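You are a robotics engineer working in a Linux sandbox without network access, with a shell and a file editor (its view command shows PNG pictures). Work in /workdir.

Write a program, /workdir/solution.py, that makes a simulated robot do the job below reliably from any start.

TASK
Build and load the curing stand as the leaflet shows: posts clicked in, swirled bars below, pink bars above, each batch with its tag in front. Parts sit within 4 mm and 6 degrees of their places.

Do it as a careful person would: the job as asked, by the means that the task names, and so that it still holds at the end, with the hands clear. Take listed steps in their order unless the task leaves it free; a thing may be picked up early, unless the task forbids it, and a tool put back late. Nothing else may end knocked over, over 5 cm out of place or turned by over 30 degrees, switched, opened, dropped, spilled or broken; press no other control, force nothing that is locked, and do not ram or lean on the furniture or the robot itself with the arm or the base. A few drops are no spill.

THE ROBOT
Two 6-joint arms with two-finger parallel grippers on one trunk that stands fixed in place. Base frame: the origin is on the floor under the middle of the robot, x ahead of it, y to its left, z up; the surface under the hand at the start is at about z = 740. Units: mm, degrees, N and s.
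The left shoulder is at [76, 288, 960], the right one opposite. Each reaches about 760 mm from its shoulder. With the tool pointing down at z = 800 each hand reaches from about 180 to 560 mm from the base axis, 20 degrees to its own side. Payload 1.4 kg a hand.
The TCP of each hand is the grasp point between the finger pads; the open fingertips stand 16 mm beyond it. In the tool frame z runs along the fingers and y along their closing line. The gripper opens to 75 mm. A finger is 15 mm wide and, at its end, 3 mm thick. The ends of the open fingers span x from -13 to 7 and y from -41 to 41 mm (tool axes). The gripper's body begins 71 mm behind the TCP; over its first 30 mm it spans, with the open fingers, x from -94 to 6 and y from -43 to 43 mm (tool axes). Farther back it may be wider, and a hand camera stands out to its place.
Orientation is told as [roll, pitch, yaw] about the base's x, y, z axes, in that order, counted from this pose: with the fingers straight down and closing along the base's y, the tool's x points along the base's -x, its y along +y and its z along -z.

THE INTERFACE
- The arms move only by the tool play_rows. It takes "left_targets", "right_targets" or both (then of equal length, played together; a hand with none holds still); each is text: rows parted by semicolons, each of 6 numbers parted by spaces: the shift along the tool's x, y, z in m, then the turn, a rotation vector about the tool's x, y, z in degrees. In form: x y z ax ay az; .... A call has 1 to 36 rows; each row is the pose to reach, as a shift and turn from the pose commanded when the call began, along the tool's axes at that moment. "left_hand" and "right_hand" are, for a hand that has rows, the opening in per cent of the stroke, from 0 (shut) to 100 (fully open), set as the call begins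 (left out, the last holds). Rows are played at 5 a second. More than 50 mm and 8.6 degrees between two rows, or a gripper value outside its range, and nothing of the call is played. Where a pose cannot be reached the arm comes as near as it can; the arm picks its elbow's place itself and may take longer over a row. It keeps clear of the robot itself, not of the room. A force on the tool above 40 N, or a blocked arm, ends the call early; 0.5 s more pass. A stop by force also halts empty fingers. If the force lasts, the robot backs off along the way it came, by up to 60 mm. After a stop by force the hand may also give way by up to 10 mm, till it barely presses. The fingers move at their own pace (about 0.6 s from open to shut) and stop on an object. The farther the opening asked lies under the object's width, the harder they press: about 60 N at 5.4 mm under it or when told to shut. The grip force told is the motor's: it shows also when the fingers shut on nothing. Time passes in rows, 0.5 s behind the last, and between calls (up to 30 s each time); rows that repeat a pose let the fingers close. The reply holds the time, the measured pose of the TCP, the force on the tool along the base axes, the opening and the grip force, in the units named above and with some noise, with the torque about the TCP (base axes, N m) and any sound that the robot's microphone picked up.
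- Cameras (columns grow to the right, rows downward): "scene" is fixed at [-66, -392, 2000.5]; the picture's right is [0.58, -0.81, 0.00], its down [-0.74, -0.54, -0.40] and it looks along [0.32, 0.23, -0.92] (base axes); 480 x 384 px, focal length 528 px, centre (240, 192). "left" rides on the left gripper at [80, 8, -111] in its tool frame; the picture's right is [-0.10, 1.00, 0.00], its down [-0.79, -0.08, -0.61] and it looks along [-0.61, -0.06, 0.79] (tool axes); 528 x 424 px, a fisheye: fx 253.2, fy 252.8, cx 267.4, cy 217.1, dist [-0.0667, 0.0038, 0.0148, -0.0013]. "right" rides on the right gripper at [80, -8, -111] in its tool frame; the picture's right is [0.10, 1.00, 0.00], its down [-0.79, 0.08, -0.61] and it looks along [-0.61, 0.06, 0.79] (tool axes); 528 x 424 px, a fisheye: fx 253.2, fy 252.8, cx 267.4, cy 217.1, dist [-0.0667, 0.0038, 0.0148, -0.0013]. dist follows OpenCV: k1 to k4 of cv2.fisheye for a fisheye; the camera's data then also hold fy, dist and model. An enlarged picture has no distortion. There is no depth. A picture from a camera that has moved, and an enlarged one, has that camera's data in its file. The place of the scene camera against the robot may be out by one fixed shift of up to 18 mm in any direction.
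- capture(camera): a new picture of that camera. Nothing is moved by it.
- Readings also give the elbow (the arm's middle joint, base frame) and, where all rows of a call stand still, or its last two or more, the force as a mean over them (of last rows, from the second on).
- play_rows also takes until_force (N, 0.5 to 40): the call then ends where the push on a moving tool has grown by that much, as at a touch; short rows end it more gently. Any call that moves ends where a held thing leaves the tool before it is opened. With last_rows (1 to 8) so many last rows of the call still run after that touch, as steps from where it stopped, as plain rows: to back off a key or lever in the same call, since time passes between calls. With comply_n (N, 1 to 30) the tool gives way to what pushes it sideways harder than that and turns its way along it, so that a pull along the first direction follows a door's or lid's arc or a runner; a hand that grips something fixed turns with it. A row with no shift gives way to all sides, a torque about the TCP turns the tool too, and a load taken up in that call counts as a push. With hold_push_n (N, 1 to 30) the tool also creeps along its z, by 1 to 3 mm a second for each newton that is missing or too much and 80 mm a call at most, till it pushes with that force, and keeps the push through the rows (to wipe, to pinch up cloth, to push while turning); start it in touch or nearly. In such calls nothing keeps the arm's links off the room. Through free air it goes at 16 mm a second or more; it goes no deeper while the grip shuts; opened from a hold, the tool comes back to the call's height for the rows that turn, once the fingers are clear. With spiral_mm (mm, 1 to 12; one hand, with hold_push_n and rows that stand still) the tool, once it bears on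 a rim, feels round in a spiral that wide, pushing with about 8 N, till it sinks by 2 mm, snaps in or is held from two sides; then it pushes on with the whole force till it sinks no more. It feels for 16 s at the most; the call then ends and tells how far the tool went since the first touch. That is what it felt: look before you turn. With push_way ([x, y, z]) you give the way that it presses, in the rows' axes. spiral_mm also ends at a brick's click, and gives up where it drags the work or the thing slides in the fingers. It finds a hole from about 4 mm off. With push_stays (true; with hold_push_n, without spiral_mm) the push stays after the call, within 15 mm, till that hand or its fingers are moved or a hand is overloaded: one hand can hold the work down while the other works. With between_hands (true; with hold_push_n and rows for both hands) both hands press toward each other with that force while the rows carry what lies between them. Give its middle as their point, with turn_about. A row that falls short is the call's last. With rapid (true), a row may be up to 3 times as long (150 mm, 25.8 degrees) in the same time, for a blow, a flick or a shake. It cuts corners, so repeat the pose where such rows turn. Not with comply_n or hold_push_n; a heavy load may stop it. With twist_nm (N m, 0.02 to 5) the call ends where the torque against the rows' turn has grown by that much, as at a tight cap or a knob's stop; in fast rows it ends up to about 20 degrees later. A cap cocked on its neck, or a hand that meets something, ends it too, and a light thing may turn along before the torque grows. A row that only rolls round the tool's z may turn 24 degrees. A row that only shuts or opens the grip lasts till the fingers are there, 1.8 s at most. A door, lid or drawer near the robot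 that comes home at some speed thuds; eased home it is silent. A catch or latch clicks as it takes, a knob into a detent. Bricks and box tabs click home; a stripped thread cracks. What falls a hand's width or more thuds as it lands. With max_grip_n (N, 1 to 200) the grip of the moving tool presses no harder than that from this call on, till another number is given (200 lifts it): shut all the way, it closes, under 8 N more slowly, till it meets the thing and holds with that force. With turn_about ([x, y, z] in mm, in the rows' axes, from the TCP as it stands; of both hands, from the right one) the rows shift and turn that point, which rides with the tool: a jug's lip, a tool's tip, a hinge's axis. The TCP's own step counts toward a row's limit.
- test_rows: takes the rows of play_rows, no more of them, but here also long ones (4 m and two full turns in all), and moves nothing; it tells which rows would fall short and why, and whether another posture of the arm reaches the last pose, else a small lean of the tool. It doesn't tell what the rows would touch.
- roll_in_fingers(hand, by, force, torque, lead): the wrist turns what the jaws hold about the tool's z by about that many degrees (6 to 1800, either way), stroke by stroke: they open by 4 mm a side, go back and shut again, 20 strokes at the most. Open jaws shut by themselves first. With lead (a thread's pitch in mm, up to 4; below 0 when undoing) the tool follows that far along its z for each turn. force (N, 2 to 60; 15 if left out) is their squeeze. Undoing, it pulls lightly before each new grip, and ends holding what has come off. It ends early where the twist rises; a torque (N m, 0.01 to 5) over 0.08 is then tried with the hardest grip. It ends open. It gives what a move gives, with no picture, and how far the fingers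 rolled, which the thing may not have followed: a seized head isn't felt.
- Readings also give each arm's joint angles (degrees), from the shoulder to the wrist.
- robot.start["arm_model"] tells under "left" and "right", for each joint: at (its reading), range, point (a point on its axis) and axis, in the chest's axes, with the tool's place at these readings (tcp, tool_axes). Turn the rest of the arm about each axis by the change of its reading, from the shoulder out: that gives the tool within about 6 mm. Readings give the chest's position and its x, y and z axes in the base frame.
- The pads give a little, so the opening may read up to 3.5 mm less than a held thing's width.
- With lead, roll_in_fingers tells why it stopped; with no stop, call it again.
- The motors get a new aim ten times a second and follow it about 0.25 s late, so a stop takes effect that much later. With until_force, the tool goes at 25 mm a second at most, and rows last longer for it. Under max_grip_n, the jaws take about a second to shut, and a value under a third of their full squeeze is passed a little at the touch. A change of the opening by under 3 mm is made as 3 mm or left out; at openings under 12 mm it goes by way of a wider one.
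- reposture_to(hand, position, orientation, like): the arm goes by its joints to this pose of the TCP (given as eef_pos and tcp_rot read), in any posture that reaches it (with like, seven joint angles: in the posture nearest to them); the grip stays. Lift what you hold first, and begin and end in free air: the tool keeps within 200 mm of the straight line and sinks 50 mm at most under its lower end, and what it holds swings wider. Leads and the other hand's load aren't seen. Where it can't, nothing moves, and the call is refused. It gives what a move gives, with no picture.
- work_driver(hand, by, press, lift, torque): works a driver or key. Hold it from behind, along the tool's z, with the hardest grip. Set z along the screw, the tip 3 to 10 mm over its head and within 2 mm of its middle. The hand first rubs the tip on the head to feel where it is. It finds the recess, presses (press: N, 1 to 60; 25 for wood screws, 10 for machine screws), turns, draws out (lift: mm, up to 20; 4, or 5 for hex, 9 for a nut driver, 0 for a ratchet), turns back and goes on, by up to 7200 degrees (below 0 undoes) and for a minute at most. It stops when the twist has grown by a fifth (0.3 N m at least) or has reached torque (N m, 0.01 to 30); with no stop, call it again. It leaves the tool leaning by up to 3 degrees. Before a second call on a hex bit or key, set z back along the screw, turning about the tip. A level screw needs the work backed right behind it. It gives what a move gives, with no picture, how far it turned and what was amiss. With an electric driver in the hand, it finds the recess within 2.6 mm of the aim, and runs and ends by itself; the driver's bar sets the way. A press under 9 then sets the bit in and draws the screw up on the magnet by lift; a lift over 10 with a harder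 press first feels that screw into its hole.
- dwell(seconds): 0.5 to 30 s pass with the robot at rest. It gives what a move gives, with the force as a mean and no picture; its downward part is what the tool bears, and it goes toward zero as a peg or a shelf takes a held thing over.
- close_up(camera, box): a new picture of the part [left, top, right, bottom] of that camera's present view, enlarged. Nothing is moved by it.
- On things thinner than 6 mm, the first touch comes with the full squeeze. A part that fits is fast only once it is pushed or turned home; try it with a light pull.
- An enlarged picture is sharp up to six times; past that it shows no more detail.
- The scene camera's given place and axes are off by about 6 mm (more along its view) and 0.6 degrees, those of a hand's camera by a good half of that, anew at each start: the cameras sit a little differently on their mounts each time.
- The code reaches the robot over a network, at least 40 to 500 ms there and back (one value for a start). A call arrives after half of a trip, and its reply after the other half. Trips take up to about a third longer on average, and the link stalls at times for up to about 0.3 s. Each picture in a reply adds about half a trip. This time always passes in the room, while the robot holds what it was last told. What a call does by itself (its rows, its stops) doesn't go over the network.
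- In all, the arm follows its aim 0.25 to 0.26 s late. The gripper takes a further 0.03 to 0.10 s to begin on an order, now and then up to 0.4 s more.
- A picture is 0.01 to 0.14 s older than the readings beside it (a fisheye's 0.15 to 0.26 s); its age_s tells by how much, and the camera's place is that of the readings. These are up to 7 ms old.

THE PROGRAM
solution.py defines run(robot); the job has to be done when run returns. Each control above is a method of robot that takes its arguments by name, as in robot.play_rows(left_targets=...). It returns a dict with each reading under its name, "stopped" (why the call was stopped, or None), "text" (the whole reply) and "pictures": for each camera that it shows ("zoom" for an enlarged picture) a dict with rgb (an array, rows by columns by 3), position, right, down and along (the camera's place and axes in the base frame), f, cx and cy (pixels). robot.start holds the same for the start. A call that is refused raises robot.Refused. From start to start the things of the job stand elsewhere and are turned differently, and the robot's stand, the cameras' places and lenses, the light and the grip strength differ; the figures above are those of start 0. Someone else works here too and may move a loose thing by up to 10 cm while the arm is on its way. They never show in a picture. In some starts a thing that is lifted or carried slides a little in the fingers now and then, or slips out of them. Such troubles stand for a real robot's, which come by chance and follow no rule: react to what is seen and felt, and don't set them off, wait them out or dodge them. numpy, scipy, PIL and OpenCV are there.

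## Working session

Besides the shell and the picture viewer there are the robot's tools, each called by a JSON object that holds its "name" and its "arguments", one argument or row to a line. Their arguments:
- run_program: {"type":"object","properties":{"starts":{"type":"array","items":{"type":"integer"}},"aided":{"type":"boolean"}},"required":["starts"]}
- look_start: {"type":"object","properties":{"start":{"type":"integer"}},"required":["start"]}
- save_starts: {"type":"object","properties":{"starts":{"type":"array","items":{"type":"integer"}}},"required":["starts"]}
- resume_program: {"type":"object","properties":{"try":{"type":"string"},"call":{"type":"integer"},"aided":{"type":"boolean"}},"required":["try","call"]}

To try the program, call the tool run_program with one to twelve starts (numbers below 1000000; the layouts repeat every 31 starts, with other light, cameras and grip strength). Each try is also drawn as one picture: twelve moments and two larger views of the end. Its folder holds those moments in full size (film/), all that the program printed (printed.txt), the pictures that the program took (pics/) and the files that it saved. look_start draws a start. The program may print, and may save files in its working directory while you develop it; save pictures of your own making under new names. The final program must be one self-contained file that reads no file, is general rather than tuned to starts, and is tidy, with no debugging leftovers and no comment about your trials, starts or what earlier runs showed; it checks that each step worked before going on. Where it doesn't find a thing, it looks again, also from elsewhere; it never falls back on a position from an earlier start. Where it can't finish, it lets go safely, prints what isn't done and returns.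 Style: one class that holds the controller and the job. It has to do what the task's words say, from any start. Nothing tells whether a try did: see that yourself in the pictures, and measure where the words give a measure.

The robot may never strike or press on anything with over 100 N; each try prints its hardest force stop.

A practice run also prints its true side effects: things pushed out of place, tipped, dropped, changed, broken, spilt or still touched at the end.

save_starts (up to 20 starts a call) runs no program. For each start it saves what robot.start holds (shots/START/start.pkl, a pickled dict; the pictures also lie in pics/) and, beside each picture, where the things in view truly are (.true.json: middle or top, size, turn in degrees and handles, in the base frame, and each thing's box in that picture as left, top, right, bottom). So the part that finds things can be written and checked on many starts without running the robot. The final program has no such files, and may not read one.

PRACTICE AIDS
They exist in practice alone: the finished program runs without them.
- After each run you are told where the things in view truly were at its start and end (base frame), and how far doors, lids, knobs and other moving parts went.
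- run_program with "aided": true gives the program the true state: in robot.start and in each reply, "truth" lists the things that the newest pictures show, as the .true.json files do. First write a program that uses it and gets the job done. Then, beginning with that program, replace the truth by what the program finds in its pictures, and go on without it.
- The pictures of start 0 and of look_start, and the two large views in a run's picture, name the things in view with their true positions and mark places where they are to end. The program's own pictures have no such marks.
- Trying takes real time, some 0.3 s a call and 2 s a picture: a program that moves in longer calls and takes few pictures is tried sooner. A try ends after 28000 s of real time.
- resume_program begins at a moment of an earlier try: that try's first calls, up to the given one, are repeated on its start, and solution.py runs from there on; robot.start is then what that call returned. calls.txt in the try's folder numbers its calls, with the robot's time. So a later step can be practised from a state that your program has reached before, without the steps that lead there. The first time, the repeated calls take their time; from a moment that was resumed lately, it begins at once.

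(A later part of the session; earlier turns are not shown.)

```bash
cd /workdir && cat parts/d_moving.py parts/e_job.py
```

```text
    # ------------------------------------------------------------ moving

    def note(self, *words):
        pass

    def play(self, hand, aims, opening=None, **options):
        """Commands the tool through the poses, one to a row; False where the robot stopped on the way."""
        skin_points = hand_points(round(max(self.opening(hand), opening or 0)))
        if opening is not None:
            options[hand + '_hand'] = float(np.clip(opening / 0.75, 0, 100))
        aims = list(aims)
        for _ in range(len(aims) // 12 + 6):
            path = [self.aim[hand]]
            while aims and len(path) <= 36:
                step = offset(path[-1], aims[0])
                share = 1 / (int(max(np.linalg.norm(step[:3]) / 44, np.linalg.norm(step[3:]) / 8.3)) + 1)
                aim = aims.pop(0) if share == 1 else nudged(path[-1], share * step)
                intrusion = np.clip(1 - gap(apply(aim, skin_points), ROBOT), 0, 5)
                path.append(pose((intrusion, 0, 0)) @ aim)
            rows = [offset(np.eye(4), inv(path[0]) @ aim) * [1e-3, 1e-3, 1e-3, 1, 1, 1] for aim in path[1:]]
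            options[hand + '_targets'] = ';'.join(' '.join('%.5f' % v for v in row) for row in rows)
            self.reply = self.robot.play_rows(**options)
            short = re.search(r'out of reach.*?row (\d+)', self.reply['text'])
            way = np.linalg.norm(offset(path[0], path[-1]) * [1, 1, 1, 3, 3, 3])
            self.aim[hand], self.aim_doubt[hand] = path[-1], self.aim_doubt[hand] + LOST_AIM * (0.002 + way / 4000)
            if short or self.reply['stopped']:
                self.aim[hand], self.aim_doubt[hand] = self.reading(hand), 4 * LOST_AIM
            if 'heard' in self.reply['text'] or self.reply['stopped']:
                self.note('STOP', self.reply['stopped'], [l for l in self.reply['text'].split('\n') if 'heard' in l], self.opening(hand))
            self.check_hold(hand)
            if self.reply['stopped']:
                return False
            if short:
                self.note('SHORT', len(path) - 1, [l[55:] for l in self.reply['text'].split('\n') if 'out of reach' in l])
                aims = path[int(short[1]) + 2:] + aims
            if not aims:
                break
        return True

    def check_hold(self, hand):
        part = self.held(hand)
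        if part and (self.opening(hand) < 0.6 * STYLES[part.kind].width or 'left the tool' in (self.reply['stopped'] or '')):
            part.T, part.hand = self.true_pose(hand) @ part.grip, None
            raise Trouble('the %s slipped out' % part.kind, part)

    def posture(self, hand, T, least_bend=0.0):
        return joints(hand, self.read_pose(hand, T), least_bend)

    def aim_for(self, hand, q, lead=0.0, push=0.0):
        """The command under which the arm, with its load, rests at q and pushes down so hard, led by some degrees."""
        part = self.held(hand)
        give = np.degrees(np.degrees(chain(hand, q)[1][2]) / 1000 / STIFFNESS)
        return chain(hand, q + lead + give * ((STYLES[part.kind].weight if part else 0) - push))[0]

    def correct_aim(self, hand, lack, scatter):
        """Learns where the commanded pose truly is from the degrees by which joints fell short of their places."""
        H, P = np.linalg.inv(chain(hand, self.angles(hand))[1]), self.aim_doubt[hand]
        gain = P @ H.T @ np.linalg.inv(H @ P @ H.T + np.diag(scatter ** 2))
        self.aim[hand], self.aim_doubt[hand] = nudged(self.aim[hand], -gain @ lack), P - gain @ H @ P

    def glide(self, hand, targets, pace=35.0, opening=None, by_joints=False):
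        """Moves the tool through true poses, on straight lines or by its joints, leading each by its friction."""
        corners = [self.reading(hand)] + [self.read_pose(hand, T) for T in targets]
        mark, sense, aims = joints(hand, corners[0]), np.zeros(6), []
        for A, B in zip(corners, corners[1:]):
            step, a, b = offset(A, B), joints(hand, A), joints(hand, B)
            n = int(1.5 * max(np.linalg.norm(step[:3]) / pace, np.linalg.norm(step[3:]) / 6, np.abs(b - a).max() / 7)) + 2
            for u in np.minimum(np.arange(1, n + 2) / n, 1):
                u = u * u * (3 - 2 * u)
                q = a + u * (b - a) if by_joints else joints(hand, nudged(A, step * u))
                moved = np.abs(q - mark) > 0.06
                sense, mark = np.where(moved, np.sign(q - mark), sense), np.where(moved, q, mark)
                aims.append(self.aim_for(hand, q, sense * friction(q)))
        arrived = self.play(hand, aims, opening)
        self.note('glide', hand, offset(corners[-1], self.reading(hand)), 'q', q, q - self.angles(hand), sense)
        if arrived and by_joints:
            self.correct_aim(hand, q - self.angles(hand), np.where(sense, 0.2, 0.8))
        return arrived

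    def misses(self, hand, goal, tip, swing):
        """The miss of a point of the tool from its place in the read pose goal, and the joints' effect on it.

        With swing the sideways miss is taken from the arc that the shoulder alone would describe."""
        now, J, rows = self.reading(hand), chain(hand, self.angles(hand))[1], np.eye(6)
        rows[:3, 3:] = np.radians(np.cross(now[:3, :3] @ tip, np.eye(3)))
        arc = rows[:3] @ J[:, 1]
        rows[:2] -= swing * np.outer(arc[:2] / arc[2], rows[2])
        return rows @ offset(now, goal), rows @ J

    def pulse(self, hand, step):
        """Turns the joints by a small step with a short pulse, after which friction holds them."""
        q = self.angles(hand)
        pulse = np.sign(step) * (friction(q) + self.stickiness[hand]) + step / PULSE_GAIN
        if not self.play(hand, [self.aim_for(hand, q, pulse)] * 2 + [self.aim_for(hand, q + step)]):
            return False
        lack = (q + step - self.angles(hand)) / PULSE_GAIN
        self.pulsed(hand, q, step, pulse)
        self.correct_aim(hand, lack, np.where(step, 0.3 + 0.5 * np.abs(step), 1.5))
        self.stickiness[hand] = np.clip(self.stickiness[hand] + 0.25 * np.clip(lack * np.sign(step), -0.4, 0.4), -0.4, 0.6)
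        return True

    def shoulder_turn(self, hand, q, height):
        """The step of the joints that lifts the tool by the shoulder alone."""
        return np.eye(6)[1] * height / chain(hand, q)[1][2, 1]

    def trim(self, hand, T, slack, tip=PAD, swing=False, pulses=20):
        """Pulses the joints until the tool is at a true pose.

        All joints make the rough steps; the light ones of the wrist make the fine ones."""
        goal, trace = self.read_pose(hand, T), []
        for _ in range(pulses):
            miss, J = self.misses(hand, goal, tip, swing)
            share = np.abs(miss) / slack
            trace.append('%.1f%s' % (share.max(), 'xyzrpw'[share.argmax()]))
            if share.max() < 1:
                break
            if share[2:5].max() > 1 or np.abs(miss[:2]).max() > 2.2:
                J = J / [[1.5], [1.5], [2], [0.5], [0.5], [0.5]]
                step = np.linalg.solve(J.T @ J + 0.3 * np.eye(6), J.T @ (miss / [1.5, 1.5, 2, 0.5, 0.5, 0.5]))
                step[np.abs(step) < 0.15] = 0
                trace[-1] += '*'
            else:
                step = np.r_[0, 0, 0, np.linalg.solve(J[[0, 1, 5], 3:], (miss * (share > 0.6))[[0, 1, 5]])]
                step[np.abs(step) < 0.3 * np.abs(step).max()] = 0
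            if not self.pulse(hand, step / max(np.abs(step).max() / 1.5, 1)):
                break
        self.note('trim', hand, ' '.join(trace), offset(goal, self.reading(hand)), 'st', self.stickiness[hand])

    def pulsed(self, *a):
        pass

    def swung(self, hand, T, height):
        """The true pose that lies so much higher than T by a turn of the shoulder alone."""
        q = self.posture(hand, T)
        return self.true_pose(hand, chain(hand, q + self.shoulder_turn(hand, q, height))[0])

    def swing(self, hand, height):
        """Raises or lowers the tool by the shoulder alone: friction holds the other joints, so the way is exact."""
        q = self.angles(hand)
        turn = self.shoulder_turn(hand, q, height)
        lead = np.sign(turn) * friction(q)
        return self.play(hand, [self.aim_for(hand, q, lead + u * turn) for u in (0.3, 0.55, 0.75, 0.9, 1, 1)])

    def press(self, hand, q, forces):
        """Pushes straight down from the posture q with one force after the other."""
        return self.play(hand, [self.aim_for(hand, q, push=force) for force in forces])

    def set_fingers(self, hand, opening, force=None):
        options = {} if force is None else {'max_grip_n': force}
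        self.play(hand, [self.aim[hand]] * (2 if opening else 6), opening, **options)

    # ------------------------------------------------------------ finding a way

    def reaches(self, hand, T, margin=6.0):
        return joint_margin(self.posture(hand, T)) >= margin

    def obstacles(self, but=None):
        return solids([(part.T, BOXES[part.kind]) for part in self.parts
                       if part.T is not None and part.hand is None and part is not but] + self.keep_out)

    def clearance(self, hand, T, carried, obstacles):
        """How far points carried by the tool at T stay from the table, the robot and the obstacles."""
        points = apply(T, carried)
        room = gap(points, obstacles)
        return min(room, gap(apply(self.read_pose(hand, T), carried), ROBOT)) if points[:, 0].min() < 210 else room

    def route(self, hand, start, goal, carried, obstacles):
        """The corners of a clear and low way by the joints from start to goal; None if there is none.

        It passes higher than a bar stands and keeps 14 mm from everything, except near its ends."""
        ends = [(T[:3, 3], min(self.clearance(hand, T, carried, obstacles) - 2.5, 1.5)) for T in (start, goal)]

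        def tool_at(q):
            return self.true_pose(hand, chain(hand, q)[0])

        def passable(a, b):
            step = offset(tool_at(a), tool_at(b))
            n = int(max(np.linalg.norm(step[:3]) / 10, np.linalg.norm(step[3:]) / 4)) + 1
            for k in sorted(range(1, n + 1), key=lambda k: k % 4):
                T = tool_at(a + (b - a) * k / n)
                needed = min(14, *(least + 0.2 * np.linalg.norm(T[:2, 3] - p[:2]) for p, least in ends))
                if self.clearance(hand, T, carried, obstacles) < needed:
                    return False
            return True

        def lifts(T, height):
            """Postures over T at a height: straight up, or leaning or drawn aside, as far as the arm reaches."""
            outward = unit((T[:3, 3] - shoulder(hand)) * [1, 1, 0])
            ahead, lean = np.eye(6)[0], np.r_[0, 0, 0, np.cross(outward, [0, 0, 1])]
            for step in (0 * lean, 15 * lean, 30 * ahead, -30 * ahead, 30 * lean, 15 * lean - 40 * ahead, 70 * ahead):
                q = self.posture(hand, nudged(raised(T, max(height - T[2, 3], 0)), step), 18).clip(JOINT_LOW, JOINT_HIGH)
                if passable(self.posture(hand, T), q):
                    yield q

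        heights = [start[2, 3], goal[2, 3]]
        if np.linalg.norm(offset(start, goal)[:2]) > 40:
            heights += [TABLE + 2 * BAR[2] + 10 - (carried @ T[2, :3]).min() for T in (start, goal)]
        for height in np.arange(min(max(heights), 1000), 1030, 20):
            ups = list(islice(lifts(start, height), 3))
            for down in islice(lifts(goal, height), 3 if ups else 0):
                for up in ups:
                    if passable(up, down):
                        corners = [start, tool_at(up), tool_at(down), goal]
                        return [B for A, B in zip(corners, corners[1:]) if np.abs(offset(A, B)).max() > 1] or [goal]
        return None

    def held(self, hand):
        return next((part for part in self.parts if part.hand == hand), None)

    @staticmethod
    def loaded_hand(kind, grip):
        """Points on the skin of the hand and of the part that it holds."""
        return np.vstack([hand_points(STYLES[kind].width)] + [apply(grip, skin(low, high, 14)) for low, high in BOXES[kind]])

    def travel(self, hand, goal, opening=None):
        """Takes the tool, with what it holds, round everything to a true pose."""
        other = 'left' if hand == 'right' else 'right'
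        if np.linalg.norm(self.true_pose(other)[:3, 3] - REST[other][:3, 3]) > 40 and goal is not REST[hand]:
            self.travel(other, REST[other])
        if opening and opening < self.opening(hand) - 3:
            self.set_fingers(hand, opening)
        part = self.held(hand)
        carried = self.loaded_hand(part.kind, part.grip) if part else hand_points(opening or round(self.opening(hand)))
        corners = self.route(hand, self.true_pose(hand), goal, carried, self.obstacles())
        if corners is None:
            raise Trouble('the %s hand finds no clear way' % hand)
        if not self.glide(hand, corners, 30 if part else 40, opening, by_joints=True):
            raise Trouble('the %s hand was stopped: %s' % (hand, self.reply['stopped']))
    # ------------------------------------------------------------ finding the parts

    def look_from(self, hand, place, yaw=0.0, tilt=0.0, opening=None):
        """A view from a place, or from the nearest one toward the resting place that the arm reaches."""
        T = pose(place, tool_turn(yaw, tilt))
        for _ in range(40):
            if self.reaches(hand, T, 8):
                break
            T = nudged(T, np.r_[8 * unit((REST[hand][:3, 3] - T[:3, 3]) * [1, 1, 0]), 0, 0, 0])
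        self.travel(hand, T, opening)
        return self.capture(hand)

    def survey_shelves(self, hand):
        first = self.view_from(hand, self.robot.start['pictures'][hand])
        first.opening = self.robot.start[hand + '_opening']
        middle = 0.0 if self.bottom.T is None else self.bottom.T[1, 3]
        for x, y in ((340, 50), (320, -70), (320, 160), (400, 50), (270, 50)):
            view = self.look_from(hand, (x, middle + y * SIDE[hand], 985), opening=75)
            self.calibrate([first, view])
            self.adopt(view, self.find_shelves(view))
            if view.support.get('bottom shelf', 0) > 0.7 and self.green.T is not None:
                return
        raise Trouble('the shelves were not found')

    def survey_rack(self, hand):
        for x, y in ((45, 70), (20, 0), (60, 130)):
            view = self.look_from(hand, (*apply(self.bottom.T, (x, y * SIDE[hand], 0))[:2], 915), tilt=22)
            self.register(view)
            if self.rack.T is None and (guess := self.find_rack(view)):
                self.adopt(view, guess)
            if self.rack.T is not None:
                return view
        raise Trouble('the rack was not found')

    def survey_bars(self, kind, hand, base):
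        """Looks along the table on the hand's side, and further afield while bars are missing."""
        bars, views = [part for part in self.parts if part.kind == kind and not part.done], []
        for bar in bars:
            bar.T = None
        for y, xs in ((215, (70, -60, -180)), (310, (-150, -30, 70)), (120, (100, -30, -160))):
            for x in xs:
                place = self.bottom.T[:2, 3] + (x, y * SIDE[hand])
                views.append(self.look_from(hand, (*place, 915 if y > 200 else 960), -80 * SIDE[hand], opening=75))
                self.register(views[-1])
            start = pose((410, self.bottom.T[1, 3] + (y + 35) * SIDE[hand], TABLE + BAR[2]))
            for support, seen, T in self.bar_candidates(views, start, (270, 150), 100):
                if bars and seen == kind and not self.occupied(apply(T, lattice(3 - BAR, BAR - 3, 12))):
                    self.note('bar', kind, support, T[:2, 3], heading(T))
                    self.set_in(bars.pop(), base, inv(base.T) @ T)
            if not bars:
                return
        raise Trouble('a %s was not found' % kind, bars[0])

    def of_kind(self, kind):
        return [part for part in self.parts if part.kind == kind and part.T is not None]

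    @staticmethod
    def set_in(part, base, seat):
        part.T, part.base, part.seat = base.T @ seat, base, seat

    def survey(self):
        rack_views = []
        for hand in SIDE:
            self.travel(hand, REST[hand])
        for hand in ('left', 'right'):
            self.survey_shelves(hand)
            rack_views.append(self.survey_rack(hand))
            if hand == 'left':
                for y in RACK_POSTS:
                    self.set_in(self.new_part('post'), self.rack, pose((0, y, RACK[2])))
            for _ in POCKETS:
                self.new_part(BATCH[hand])
            self.survey_bars(BATCH[hand], hand, self.bottom)
        # Until here the bars rode with the shelf, whose place in the room was still being learnt.
        for bar in self.of_kind('swirled bar') + self.of_kind('pink bar'):
            self.set_in(bar, self.table, bar.T)
        seats = [pose((0, y, 15)) for y in RACK_TAGS]
        face = lattice((-1.5, -20, 0), (-1.5, 20, 16), 4)
        seats.sort(key=lambda seat: np.median(self.colours(rack_views, self.rack.T @ seat, face) @ PINK))
        for kind, seat in zip(('swirl tag', 'rose tag'), seats):
            self.set_in(self.new_part(kind), self.rack, seat)
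        self.fence()

    def fence(self):
        """Keeps the hands off the leaflet, which leans back behind all the parts, and off the next workplace."""
        foot = max(self.rack.T[0, 3] + 50, *(part.T[0, 3] + 15 for part in self.parts))
        self.keep_out += [(pose((foot, self.bottom.T[1, 3], TABLE), ry(30)), np.array([((0, -300, 40), (60, 300, 330))], float)),
                         (pose(self.bottom.T[:3, 3]), np.array([((-260, -700, 0), (200, -415, 70))], float))]
```

```bash
cd /workdir && cat parts/f_job.py; cat dev.py whole.py solution.py build.sh lg.sh
```

```text
    # ------------------------------------------------------------ planning a transfer

    def grasps(self, part, goal, awkward):
        """Ways to hold a part, the likeliest first; awkward ones are off its middle or by the fingertips.

        Each gives the hand, the part's turn at the pick and at the goal (it looks the same either way),
        the tool's pose in the part's frame, and how far the tool leans sideways at the pick."""
        def grasp(tilt, shift=(0, 0, 0)):
            R = tool_turn(0, tilt)
            return pose(np.array([0, 0, STYLES[part.kind].height]) + shift - R @ PAD, R)

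        def bearing(hand, T):
            return np.degrees(np.arctan2(*(T[:3, 3] - shoulder(hand))[1::-1])) - heading(T)

        hands = sorted(SIDE, key=lambda hand: -SIDE[hand] * (part.T[1, 3] + goal[1, 3]))
        if part.kind == 'post':
            swings = (0, 25, -25, 50, -50)
            return [(hand, bearing(hand, part.T) + a, bearing(hand, goal) + b, grasp(tilt), 0)
                    for tilt, hand, b, a in product((43, 50) if awkward else (15, 22, 29, 36), hands, swings, swings)]
        if part.kind == 'green shelf':
            return [(hand, 0, 0, grasp(tilt, (0, 48 * awkward * SIDE[hand], 0)), 0)
                    for tilt, hand in product((10, 5, 15, 0, 20, -5), hands)]
        if 'tag' in part.kind:
            return [(hand, 0, 0, grasp(tilt), lean) for lean, tilt, hand in
                    product((3, -3, 9, -9) if awkward else (0, 6, -6), (20, 25, 15, 30, 35, 40), hands)]
        shifts = ((0, 0, 9), (-20, 0, 9), (20, 0, 9)) if awkward else ((0, 0, 0),)
        return [(hand, flip, 0, grasp(tilt, shift), lean) for shift, lean, tilt, hand, flip in
                product(shifts, (0, 7, -7, 14, -14, 21, -21), (10, 20, 0, 28, -10, 35), hands, (0, 180))]

    def suits(self, plan, spare):
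        """Whether the arm reaches both ends of a plan, and the fingers fit there, with that much to spare."""
        hand, style = plan.hand, STYLES[plan.part.kind]
        pick, place = plan.part.T @ plan.taking, plan.base.T @ plan.seat @ plan.grasp
        entry = plan.base.T @ self.mouth(plan.part.kind, plan.seat) @ plan.grasp
        if not all(self.reaches(hand, tool, margin + spare) for tool, margin in (
                (pick, 2), (place, 4), (raised(pick, style.clear), -1), (raised(entry, 15), 1))):
            return False
        itself, points = solids([(plan.part.T, BOXES[plan.part.kind])]), hand_points(plan.opening)
        return (all(gap(apply(raised(pick, z), points), itself) >= min(2.2 + spare / 3, 3.8, style.room) for z in (0, 10, 20))
                and all(self.clearance(hand, raised(T, z), hand_points(opening), plan.others) >= min(spare, style.room)
                        for T, opening in ((pick, plan.opening), (place, style.width + 8), (entry, style.width)) for z in (0, 15, 30)))

    def plan(self, parts, base, seat):
        """A way to bring one of the parts to a seat on the base, with room to spare if there is any; else None."""
        for (spare, awkward), part in product(((8, False), (5, False), (2.5, False), (4, True), (2, True), (0.5, False), (0.5, True)), parts):
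            style, others = STYLES[part.kind], self.obstacles(part)
            for hand, turn, end_turn, grasp, lean in self.grasps(part, base.T @ seat, awkward):
                pad = apply(grasp, PAD)
                plan = Bag(hand=hand, part=part, base=base, seat=seat @ pose(R=rz(end_turn)), turn=pose(R=rz(turn)), grasp=grasp,
                           taking=pose(R=rz(turn)) @ pose(pad, rx(lean)) @ pose(-pad) @ grasp, spare=spare, others=others)
                ends = part.T @ plan.taking, base.T @ plan.seat @ grasp
                if any(joint_margin(joints(hand, T)) < -12 for T in ends):
                    continue
                for plan.opening in style.width + np.array([16, 13, 10, 8, 20]):
                    if self.suits(plan, spare):
                        if self.route(hand, *(raised(T, style.depth + 10) for T in ends), self.loaded_hand(part.kind, inv(grasp)), others):
                            self.note('plan', part.kind, part.number, hand, 'turn', turn, end_turn, 'tilt', np.degrees(np.arcsin(grasp[0, 2])), 'lean', lean, 'at', pad, 'open', plan.opening, 'spare', spare)
                            return plan
                        break
        return None

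    # ------------------------------------------------------------ taking and setting parts

    def follow(self, view, part):
        """Refits a part that stands where it was last seen; False if it is not there."""
        if part.number < len(self.marks):
            return view.support.get(part.kind, 0) > 0.7
        for wide in (1, 3):
            T, support = self.fit([view], part, part.T, STYLES[part.kind].spread * wide)
            self.note('follow', part.kind, part.number, offset(part.T, T), support)
            if support > 0.66:
                self.set_in(part, part.base, inv(part.base.T) @ T)
                return True
        return False

    def approach(self, plan):
        """Looks at the part from just above it; False if the plan no longer suits what is seen."""
        hand, part, style = plan.hand, plan.part, STYLES[plan.part.kind]
        self.travel(hand, raised(part.T @ plan.taking, style.clear), plan.opening)
        view = self.look(hand)
        if not self.follow(view, part):
            raise Trouble('the %s is not where it was' % part.kind, part)
        for other in self.parts:
            if other is not part and other.T is not None and other.base is self.table and np.linalg.norm(offset(other.T, part.T)[:3]) < 90:
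                self.follow(view, other)
        plan.others = self.obstacles(part)
        return np.linalg.norm(offset(view.tool, raised(part.T @ plan.taking, style.clear))[:3]) < 12 and self.suits(plan, 0.6 * min(plan.spare, 5))

    def check_grip(self, view, part):
        """Refits the held part, which as a rule can only have slid down, else more widely."""
        play = STYLES[part.kind].play
        for spread in (play, np.maximum(3 * play, (4, 0, 0, 0, 6, 0))):
            T, support = self.fit([view], part, view.tool @ part.grip, spread, apply(view.tool, PAD))
            self.note('grip', part.kind, offset(view.tool @ part.grip, T), support)
            if support > 0.6:
                part.grip = inv(view.tool) @ T
                return

    def sight(self, view, part, base):
        """Measures the held part and its base in one view; gives the base's pose as the tool's readings would have it."""
        view.tool = self.true_pose(part.hand)
        self.check_grip(view, part)
        if base is self.table:
            return base.T
        under = self.fit([view], base, base.T, (1.5, 1.5, 2, 0.3, 0.3, 0.3))[0]
        if STYLES[part.kind].narrow:
            close = self.enlarged(view, self.foot(part))
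            T, support = self.fit([close], part, view.tool @ part.grip, STYLES[part.kind].play.clip(0, 0.3), apply(view.tool, PAD))
            u0 = under
            under, s2 = self.fit([close], base, under, (0.3, 0.3, 0.03, 0.01, 0.01, 0.02))
            self.note('close', offset(view.tool @ part.grip, T), support, offset(u0, under)[:3], s2, offset(base.T, u0)[:3])
            self.zoomed(close, part, T, base, under)
            part.grip = inv(view.tool) @ T
        return under

    def zoomed(self, *a):
        pass

    def foot(self, part):
        return apply(self.true_pose(part.hand) @ part.grip, (0, 0, -STYLES[part.kind].foot))

    def take(self, plan):
        hand, part, style = plan.hand, plan.part, STYLES[plan.part.kind]

        def pick(height=0.0):
            return raised(part.T @ plan.taking, height)

        self.trim(hand, pick(style.clear), 1.5 * GRASP_SLACK)
        self.glide(hand, [pick()], 15)
        self.trim(hand, pick(), GRASP_SLACK, pulses=5)
        self.note('at grasp', offset(pick(), self.true_pose(hand)))
        if offset(pick(), self.true_pose(hand))[2] > 6:
            self.glide(hand, [pick(style.clear)], 15)
            raise Trouble('the fingers do not pass the %s' % part.kind, part)
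        step = offset(inv(plan.taking) @ plan.turn, inv(self.true_pose(hand)) @ part.T @ plan.turn) * [1, 0, 1, 0, 1, 0]
        self.set_fingers(hand, 0, style.force)
        self.note('closed', self.opening(hand), self.reply[hand + '_grip_force'])
        if not style.width - 5 < self.opening(hand) < style.width + 2:
            self.set_fingers(hand, plan.opening)
            self.glide(hand, [pick(style.clear)], 15)
            raise Trouble('the fingers missed the %s' % part.kind, part)
        part.hand, part.grip, part.base, part.done = hand, nudged(inv(plan.grasp), step), None, False
        self.glide(hand, [pick(style.depth + 10)], 8)

    def hover(self, part, mouth):
        """The tool's pose from which the shoulder alone would swing the held part down to a pose."""
        return self.swung(part.hand, mouth @ inv(part.grip), HOVER)

    @staticmethod
    def mouth(kind, seat):
        """Where a part enters its seat; a post leans, so that the hole's rim guides the edge of its peg."""
        style = STYLES[kind]
        if kind == 'post':
            return seat @ pose((POST_LEAD, 0, 0), ry(-POST_LEAN)) @ pose((0, 0, style.foot))
        return raised(seat, style.depth)

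    def line_up(self, part, base, mouth, slack):
        """Steers the held part, by sight, over the mouth of its seat."""
        hand = part.hand
        for k in range(6):
            view = self.look(hand)
            if base is not self.table and view.support.get(base.kind, 0) < 0.5:
                raise Trouble('the %s is not where it was' % base.kind, base)
            hover = self.hover(part, self.sight(view, part, base) @ mouth)
            tip = apply(part.grip, (0, 0, -STYLES[part.kind].foot))
            miss = self.misses(hand, self.read_pose(hand, hover), tip, True)[0]
            self.note('miss', miss)
            if k and (np.abs(miss) < 1.3 * slack).all():
                return
            if np.linalg.norm(miss * [1, 1, 0.5, 2, 2, 2]) > 12:
                self.travel(hand, raised(hover, 6))
            else:
                self.trim(hand, hover, slack, tip, True)

    def miss(self, part, T):
        """How far the held part is from a pose by the readings."""
        return offset(T, self.true_pose(part.hand) @ part.grip)

    def land(self, part, base, mouth):
        """Swings the lined-up part down and says whether it has entered.

        Resting on the rim it is at a known height, which shows how far its distance from the camera was misjudged."""
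        hand = part.hand
        for _ in range(3):
            self.swing(hand, min(-6 - self.miss(part, base.T @ mouth)[2], -5))
            view = self.capture(hand)
            under = self.sight(view, part, base)
            miss = self.miss(part, under @ mouth)
            flex = miss[2] - self.miss(part, base.T @ mouth)[2]
            self.note('in', self.miss(part, base.T @ mouth), 'seen', miss, self.reply[hand + '_wrist_force'])
            if miss[2] < -2.5:
                return np.abs(miss[3:5]).max() < 5
            if flex > 0.7:
                ray = self.foot(part) - (view.tool @ view.mount)[:3, 3]
                if STYLES[part.kind].narrow and miss[2] < 7:
                    part.grip = inv(view.tool) @ pose(-ray * miss[2] / ray[2]) @ view.tool @ part.grip
                break
        return False

    def put(self, part, base, seat):
        """Lands the held part lightly on its seat, time and again and ever farther from the middle, until it goes in."""
        hand, style, mouth = part.hand, STYLES[part.kind], self.mouth(part.kind, seat)
        self.travel(hand, raised(self.hover(part, base.T @ mouth), 6))
        for k in range(14):
            aside = pose(rz(137 * k) @ [0.7 * style.slack[0] * max(k - 1, 0) ** 0.5, 0, 0])
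            self.line_up(part, base, aside @ mouth, style.slack)
            if self.land(part, base, mouth) and self.push_home(part, base, seat):
                return
            height = self.miss(part, base.T @ mouth)[2]
            if height < -4:
                self.glide(hand, [raised(self.true_pose(hand), HOVER + 4 - height)], 10)
            else:
                self.swing(hand, max(HOVER + 2 - height, 5))
        raise Trouble('the %s does not go in' % part.kind)

    def stand(self, part, seat):
        """Brings the held part plumb onto the table, by steps so small that it is not pressed askew."""
        hand = part.hand
        self.travel(hand, raised(self.hover(part, seat), 6))
        for _ in range(6):
            self.line_up(part, self.table, seat, np.array([3, 3, 2.5, 0.5, 0.6, 3]))
            for _ in range(10):
                height = self.miss(part, seat)[2]
                if height < 0.8 or not self.pulse(hand, self.shoulder_turn(hand, self.angles(hand), -min(height, 2))):
                    break
            self.sight(self.look(hand), part, self.table)
            miss = self.miss(part, seat)
            self.note('in', miss, 'seen', miss, self.reply[hand + '_wrist_force'])
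            if miss[2] < 1.8 and abs(miss[3:] @ seat[:3, 1]) < 1.2:
                return
            self.swing(hand, 5)

    def push_home(self, part, base, seat):
        """Lowers a part that has entered its seat to the bottom, and presses a post till it clicks."""
        hand = part.hand
        for beyond in (2, 7):
            self.glide(hand, [raised(base.T @ seat, -beyond) @ inv(part.grip)], 6)
            self.note('down', self.miss(part, base.T @ seat), self.reply[hand + '_wrist_force'])
            if self.miss(part, base.T @ seat)[2] < 1.5:
                break
        if part.kind != 'post':
            miss = self.miss(part, self.sight(self.capture(hand), part, base) @ seat)
            self.note('seen', miss)
            return miss[2] < 3 and np.abs(miss[3:5]).max() < 4
        q, force, clicked = self.angles(hand), 0, False
        for more in (10, 17, 21, 25, 29, 33):
            pressed = self.press(hand, q, np.r_[np.linspace(force, more, 4)[1:], more, more])
            force, clicked = more, 'snap' in self.reply['text']
            self.note('press', force, self.miss(part, base.T @ seat), self.reply[hand + '_wrist_force'], clicked)
            if clicked or not pressed:
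                break
        if pressed:
            self.press(hand, self.angles(hand), np.linspace(force, 0, 6)[1:])
        return clicked

    def let_go(self, part, base, seat):
        """Opens the fingers, draws back and sees whether the part sits in its place."""
        hand, style = part.hand, STYLES[part.kind]
        if base is self.table:
            T = self.true_pose(hand) @ part.grip
            seat = pose((*T[:2, 3], seat[2, 3]), rz(heading(T)))
        part.hand = None
        self.set_in(part, base, seat)
        self.set_fingers(hand, style.width + (16 if base is self.table else 9))
        if part is self.green:
            self.doubt(part, 5 * LYING, afresh=True)
        self.doubt(self.bottom, LYING)
        self.glide(hand, [raised(self.true_pose(hand), style.clear)], 12)
        view = self.look(hand)
        if part.kind != 'post':
            self.check_seat(view, part)
        part.done = base is not self.table

    def check_seat(self, view, part):
        """Raises Trouble unless the part is seen in its seat."""
        for spread in ((1, 1, 0.5, 0.5, 1, 1), (2, 2, 4, 4, 4, 3)):
            T, support = self.fit([view], part, part.T, spread)
            miss = np.abs(offset(part.T, T))
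            self.note('result', part.kind, offset(part.T, T), support)
            if support > 0.66 and np.linalg.norm(miss[:3]) < 3.5 and miss[3:].max() < 4.5:
                return
        if support < 0.66:
            raise Trouble('the %s is not seen in its place' % part.kind, part)
        self.set_in(part, part.base, inv(part.base.T) @ T)
        raise Trouble('the %s sits badly' % part.kind)

    def transfer(self, planner):
        """Carries out what the planner proposes, asking it anew where a close look shows things otherwise."""
        for k in range(5):
            plan = planner()
            if plan is None:
                raise Trouble('no arm reaches')
            if k == 0:
                self.checkpoint(plan.part.kind.replace(' ', '_'))
            if self.approach(plan):
                break
        self.take(plan)
        if plan.base is self.table:
            self.stand(plan.part, plan.seat)
        else:
            self.put(plan.part, plan.base, plan.seat)
        self.let_go(plan.part, plan.base, plan.seat)

    # ------------------------------------------------------------ the leaflet's steps

    def next_bar(self, shelf, kind):
        """Fills the pockets from the far end; a pocket beyond the first arm's reach is served by way of a nearer one."""
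        seats, bars = [pose((0, y, POCKET_FLOOR + BAR[2])) for y in POCKETS], self.of_kind(kind)
        loose = sorted((bar for bar in bars if not bar.done), key=lambda bar: (bar.base is not shelf, bar.T[0, 3]))
        filled = {np.abs(POCKETS - bar.seat[1, 3]).argmin(): bar for bar in bars if bar.done}
        side = 1 if kind == BATCH['left'] else -1
        empty = sorted((k for k in range(6) if k not in filled), key=lambda k: side * k)
        passing = [bar for k, bar in filled.items() if side * k > side * empty[0]]
        plan = self.plan(passing + loose[:1], shelf, seats[empty[0]])
        for choice, k in product((loose[:1], loose[1:]), empty):
            plan = plan or self.plan(choice, shelf, seats[k])
        return plan

    def next_post(self):
        posts = self.of_kind('post')
        x, y = HOLES[sum(post.done for post in posts)]
        loose = sorted((post for post in posts if not post.done), key=lambda post: (post.base is self.rack, -y * post.T[1, 3]))
        return self.plan(loose, self.bottom, pose((x, y, SHELF_TOP)))

    def aside(self, tag):
        """A plan to stand a tag on the table, as far from everything as may be."""
        obstacles, spots = self.obstacles(tag), []
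        for x, y, yaw in product(range(-150, 60, 25), range(-400, -180, 8), (0, 90, -90)):
            T = self.bottom.T @ pose((x, y, TAG[2]), rz(yaw))
            spots.append((gap(apply(raised(T, 45), skin(-TAG, TAG * [1, 1, -1], 5)), obstacles, 45.0), T))
        spots.sort(key=lambda spot: -spot[0])
        return next(filter(None, (self.plan([tag], self.table, inv(self.table.T) @ T) for _, T in spots[:40])), None)

    def fill(self, kind, planner, finished=lambda part: part.done):
        troubles = 0
        while not all(finished(part) for part in self.parts if part.kind == kind):
            try:
                self.transfer(planner)
            except Trouble as trouble:
                self.note('TROUBLE', trouble)
                self.checkpoint('trouble')
                troubles += 1
                if troubles > 3 or any(map(self.held, SIDE)):
                    raise
                self.recover(trouble)

    def recover(self, trouble):
        part = trouble.missing
        if part and 'bar' in part.kind:
            self.survey_bars(part.kind, 'left' if part.kind == BATCH['left'] else 'right', self.table)
        elif part:
            raise trouble

    def checkpoint(self, name):
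        pass

    def build(self):
        bottom, green, slot = self.bottom, self.green, pose((SLOT_X, 0, SLOT_FLOOR + TAG[2]))
        swirl_tag, rose_tag = self.of_kind('swirl tag'), self.of_kind('rose tag')
        self.fill('swirled bar', lambda: self.next_bar(bottom, 'swirled bar'))
        self.fill('swirl tag', lambda: self.plan(swirl_tag, bottom, slot))
        # The built stand bars the way to the rack, so the rose tag waits on the table for its turn.
        self.fill('rose tag', lambda: self.aside(rose_tag[0]), lambda tag: tag.base is not self.rack)
        self.fill('post', self.next_post)
        self.fill('green shelf', lambda: self.plan([green], bottom, pose((0, 0, SHELF_TOP + POST_BODY))))
        self.fill('pink bar', lambda: self.next_bar(green, 'pink bar'))
        self.fill('rose tag', lambda: self.plan(rose_tag, green, slot))
        for hand in SIDE:
            self.travel(hand, REST[hand])

    def work(self):
        self.survey()
        self.build()


def run(robot):
    Job(robot).work()
"""development wrapper: logs, overlays, checkpoints"""
import pickle,glob,time,os,traceback
import numpy as np
np.set_printoptions(precision=2,suppress=True,linewidth=220)
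import core
from core import *
LOG=open('log.txt','w')
class Proxy:
    def __init__(s,r): s._r=r; s.n=0; s.start=r.start; s.Refused=r.Refused; s.truth=None
    def __getattr__(s,k):
        f=getattr(s._r,k)
        def g(**kw):
            s.n+=1; r=f(**kw)
            if 'truth' in r: s.truth=r['truth']
            return r
        return g
def fmt(x):
    if isinstance(x,dict): return ' '.join(f'{k[0]}{fmt(v)}' for k,v in x.items())
    if isinstance(x,(float,np.floating)): return '%.2f'%x
    if isinstance(x,(np.ndarray,list,tuple)):
        try: return '['+' '.join('%.1f'%v if abs(v)>=3 else '%.2f'%v for v in np.ravel(x))+']'
        except Exception: return str(x)
    return str(x)
def draw(j,v,sc=2,extra=()):
    im=np.clip(v.image[:,:,::-1],0,255).astype(np.uint8); im=cv2.resize(im,None,fx=sc,fy=sc,interpolation=cv2.INTER_CUBIC)
    for p,T in [(p,j.pose_in(v,p)) for p in j.parts if p.T is not None]+list(extra):
        rows=j.showing(v,p,T)
        if not len(rows): continue
        w=borne_out(j.scan(v,rows,T,2)[0])
        for u,ww in zip(pixels_of(v,apply(T,rows[:,:3])),w):
            x,y=((u+.5)*sc).astype(int); im[max(y-1,0):y+1,max(x-1,0):x+1]=(255,0,0) if ww>.4 else (0,0,255)
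    return im
class Dev(Job):
    def __init__(s,robot):
        s.pend=None; s.rec=[]
        super().__init__(Proxy(robot))
    def note(s,*w): print(s.robot.n,'%.0f'%s.reply['t'],*[fmt(x) for x in w],file=LOG,flush=True)
    def flush(s):
        if s.pend is not None:
            v,n=s.pend; s.pend=None
            cv2.imwrite('o%04d.jpg'%n,draw(s,v))
            rec=dict(vars(v)); rec['lens']={k:x for k,x in v.lens.items() if k!='rgb'}; rec['image']=np.clip(v.image,0,255).astype(np.uint8)
            pickle.dump((rec,s.snapshot()),open('v%04d.pkl'%n,'wb'))
    def view_from(s,h,pic):
        s.flush(); v=super().view_from(h,pic); s.pend=(v,s.robot.n); return v
    def play(s,*a,**k):
        s.flush(); return super().play(*a,**k)
    def register(s,v,g=None):
        pre=s.true_pose(v.hand,v.read); super().register(v,g); s.note('look',v.hand,v.tool[:3,3],'jump',offset(pre,v.tool),v.support)
    def snapshot(s):
        d={k:v for k,v in vars(s).items() if k not in('robot','pend','rec')}; d['reply']={k:v for k,v in s.reply.items() if k!='pictures'}; return d
    def checkpoint(s,name):
        s.flush(); pickle.dump(s.snapshot(),open('ck%04d_%s.pkl'%(s.robot.n,name),'wb')); s.note('CHECKPOINT',name)
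    @classmethod
    def restore(cls,robot,path):
        s=cls.__new__(cls); vars(s).update(pickle.load(open(path,'rb'))); s.pend=None; s.robot=Proxy(robot); s.defaults(); s.robot.n=int(os.path.basename(path)[2:6]); return s
    def zoomed(s,v,part,T,base,under):
        im=np.clip(v.image[:,:,::-1],0,255).astype(np.uint8).copy()
        for p,X in ((part,T),(base,under)):
            rows=s.showing(v,p,X)
            if len(rows):
                for u,w in zip(pixels_of(v,apply(X,rows[:,:3])),borne_out(s.scan(v,rows,X,2)[0])): im[int(u[1]+.5),int(u[0]+.5)]=(255,255,0) if w>.4 else (0,0,255)
        cv2.imwrite('z%04d.png'%s.robot.n,im)
        rec=dict(vars(v)); rec['lens']={k:x for k,x in v.lens.items() if k!='rgb'}; rec['image']=np.clip(v.image,0,255).astype(np.uint8); rec['partT']=T; rec['under']=under
        pickle.dump((rec,s.snapshot()),open('v%04d.pkl'%s.robot.n,'wb'))
    def pulsed(s,h,q,step,pulse): s.note('  pulse',step,s.angles(h)-q)
    def defaults(s):
        for k,v in dict(aim_doubt={hand: 4*LOST_AIM for hand in SIDE},stickiness={hand: np.array([0.15, 0.05, 0, 0, 0, 0]) for hand in SIDE}).items():
            if not hasattr(s,k): setattr(s,k,v)
def guarded(j,f):
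    try: f()
    except Exception: traceback.print_exc(file=LOG); LOG.flush(); print(traceback.format_exc().split('\n')[-2][-150:])
    j.flush(); j.checkpoint('end')
import sys; sys.path.insert(0,'/workdir')
from dev import *
def run(robot):
    j=Dev(robot); guarded(j,j.work)
import sys; sys.path.insert(0,'/workdir')
from dev import *
def run(robot):
    j=Dev(robot); guarded(j,j.work)
cat /workdir/parts/*.py > /workdir/core.py
#!/bin/sh
# lg.sh run [from] [to] : compact log
awk -v a=${2:-0} -v b=${3:-99999} '($1~/^[0-9]+$/) && $1>=a && $1<=b' $1/log.txt | grep -v -E "${X:- glide | pulse | look |CHECKPOINT}" | sed -e 's/\([ [-]\)0\.\([0-9]\)/\1.\2/g' | cut -c1-${W:-200}
```

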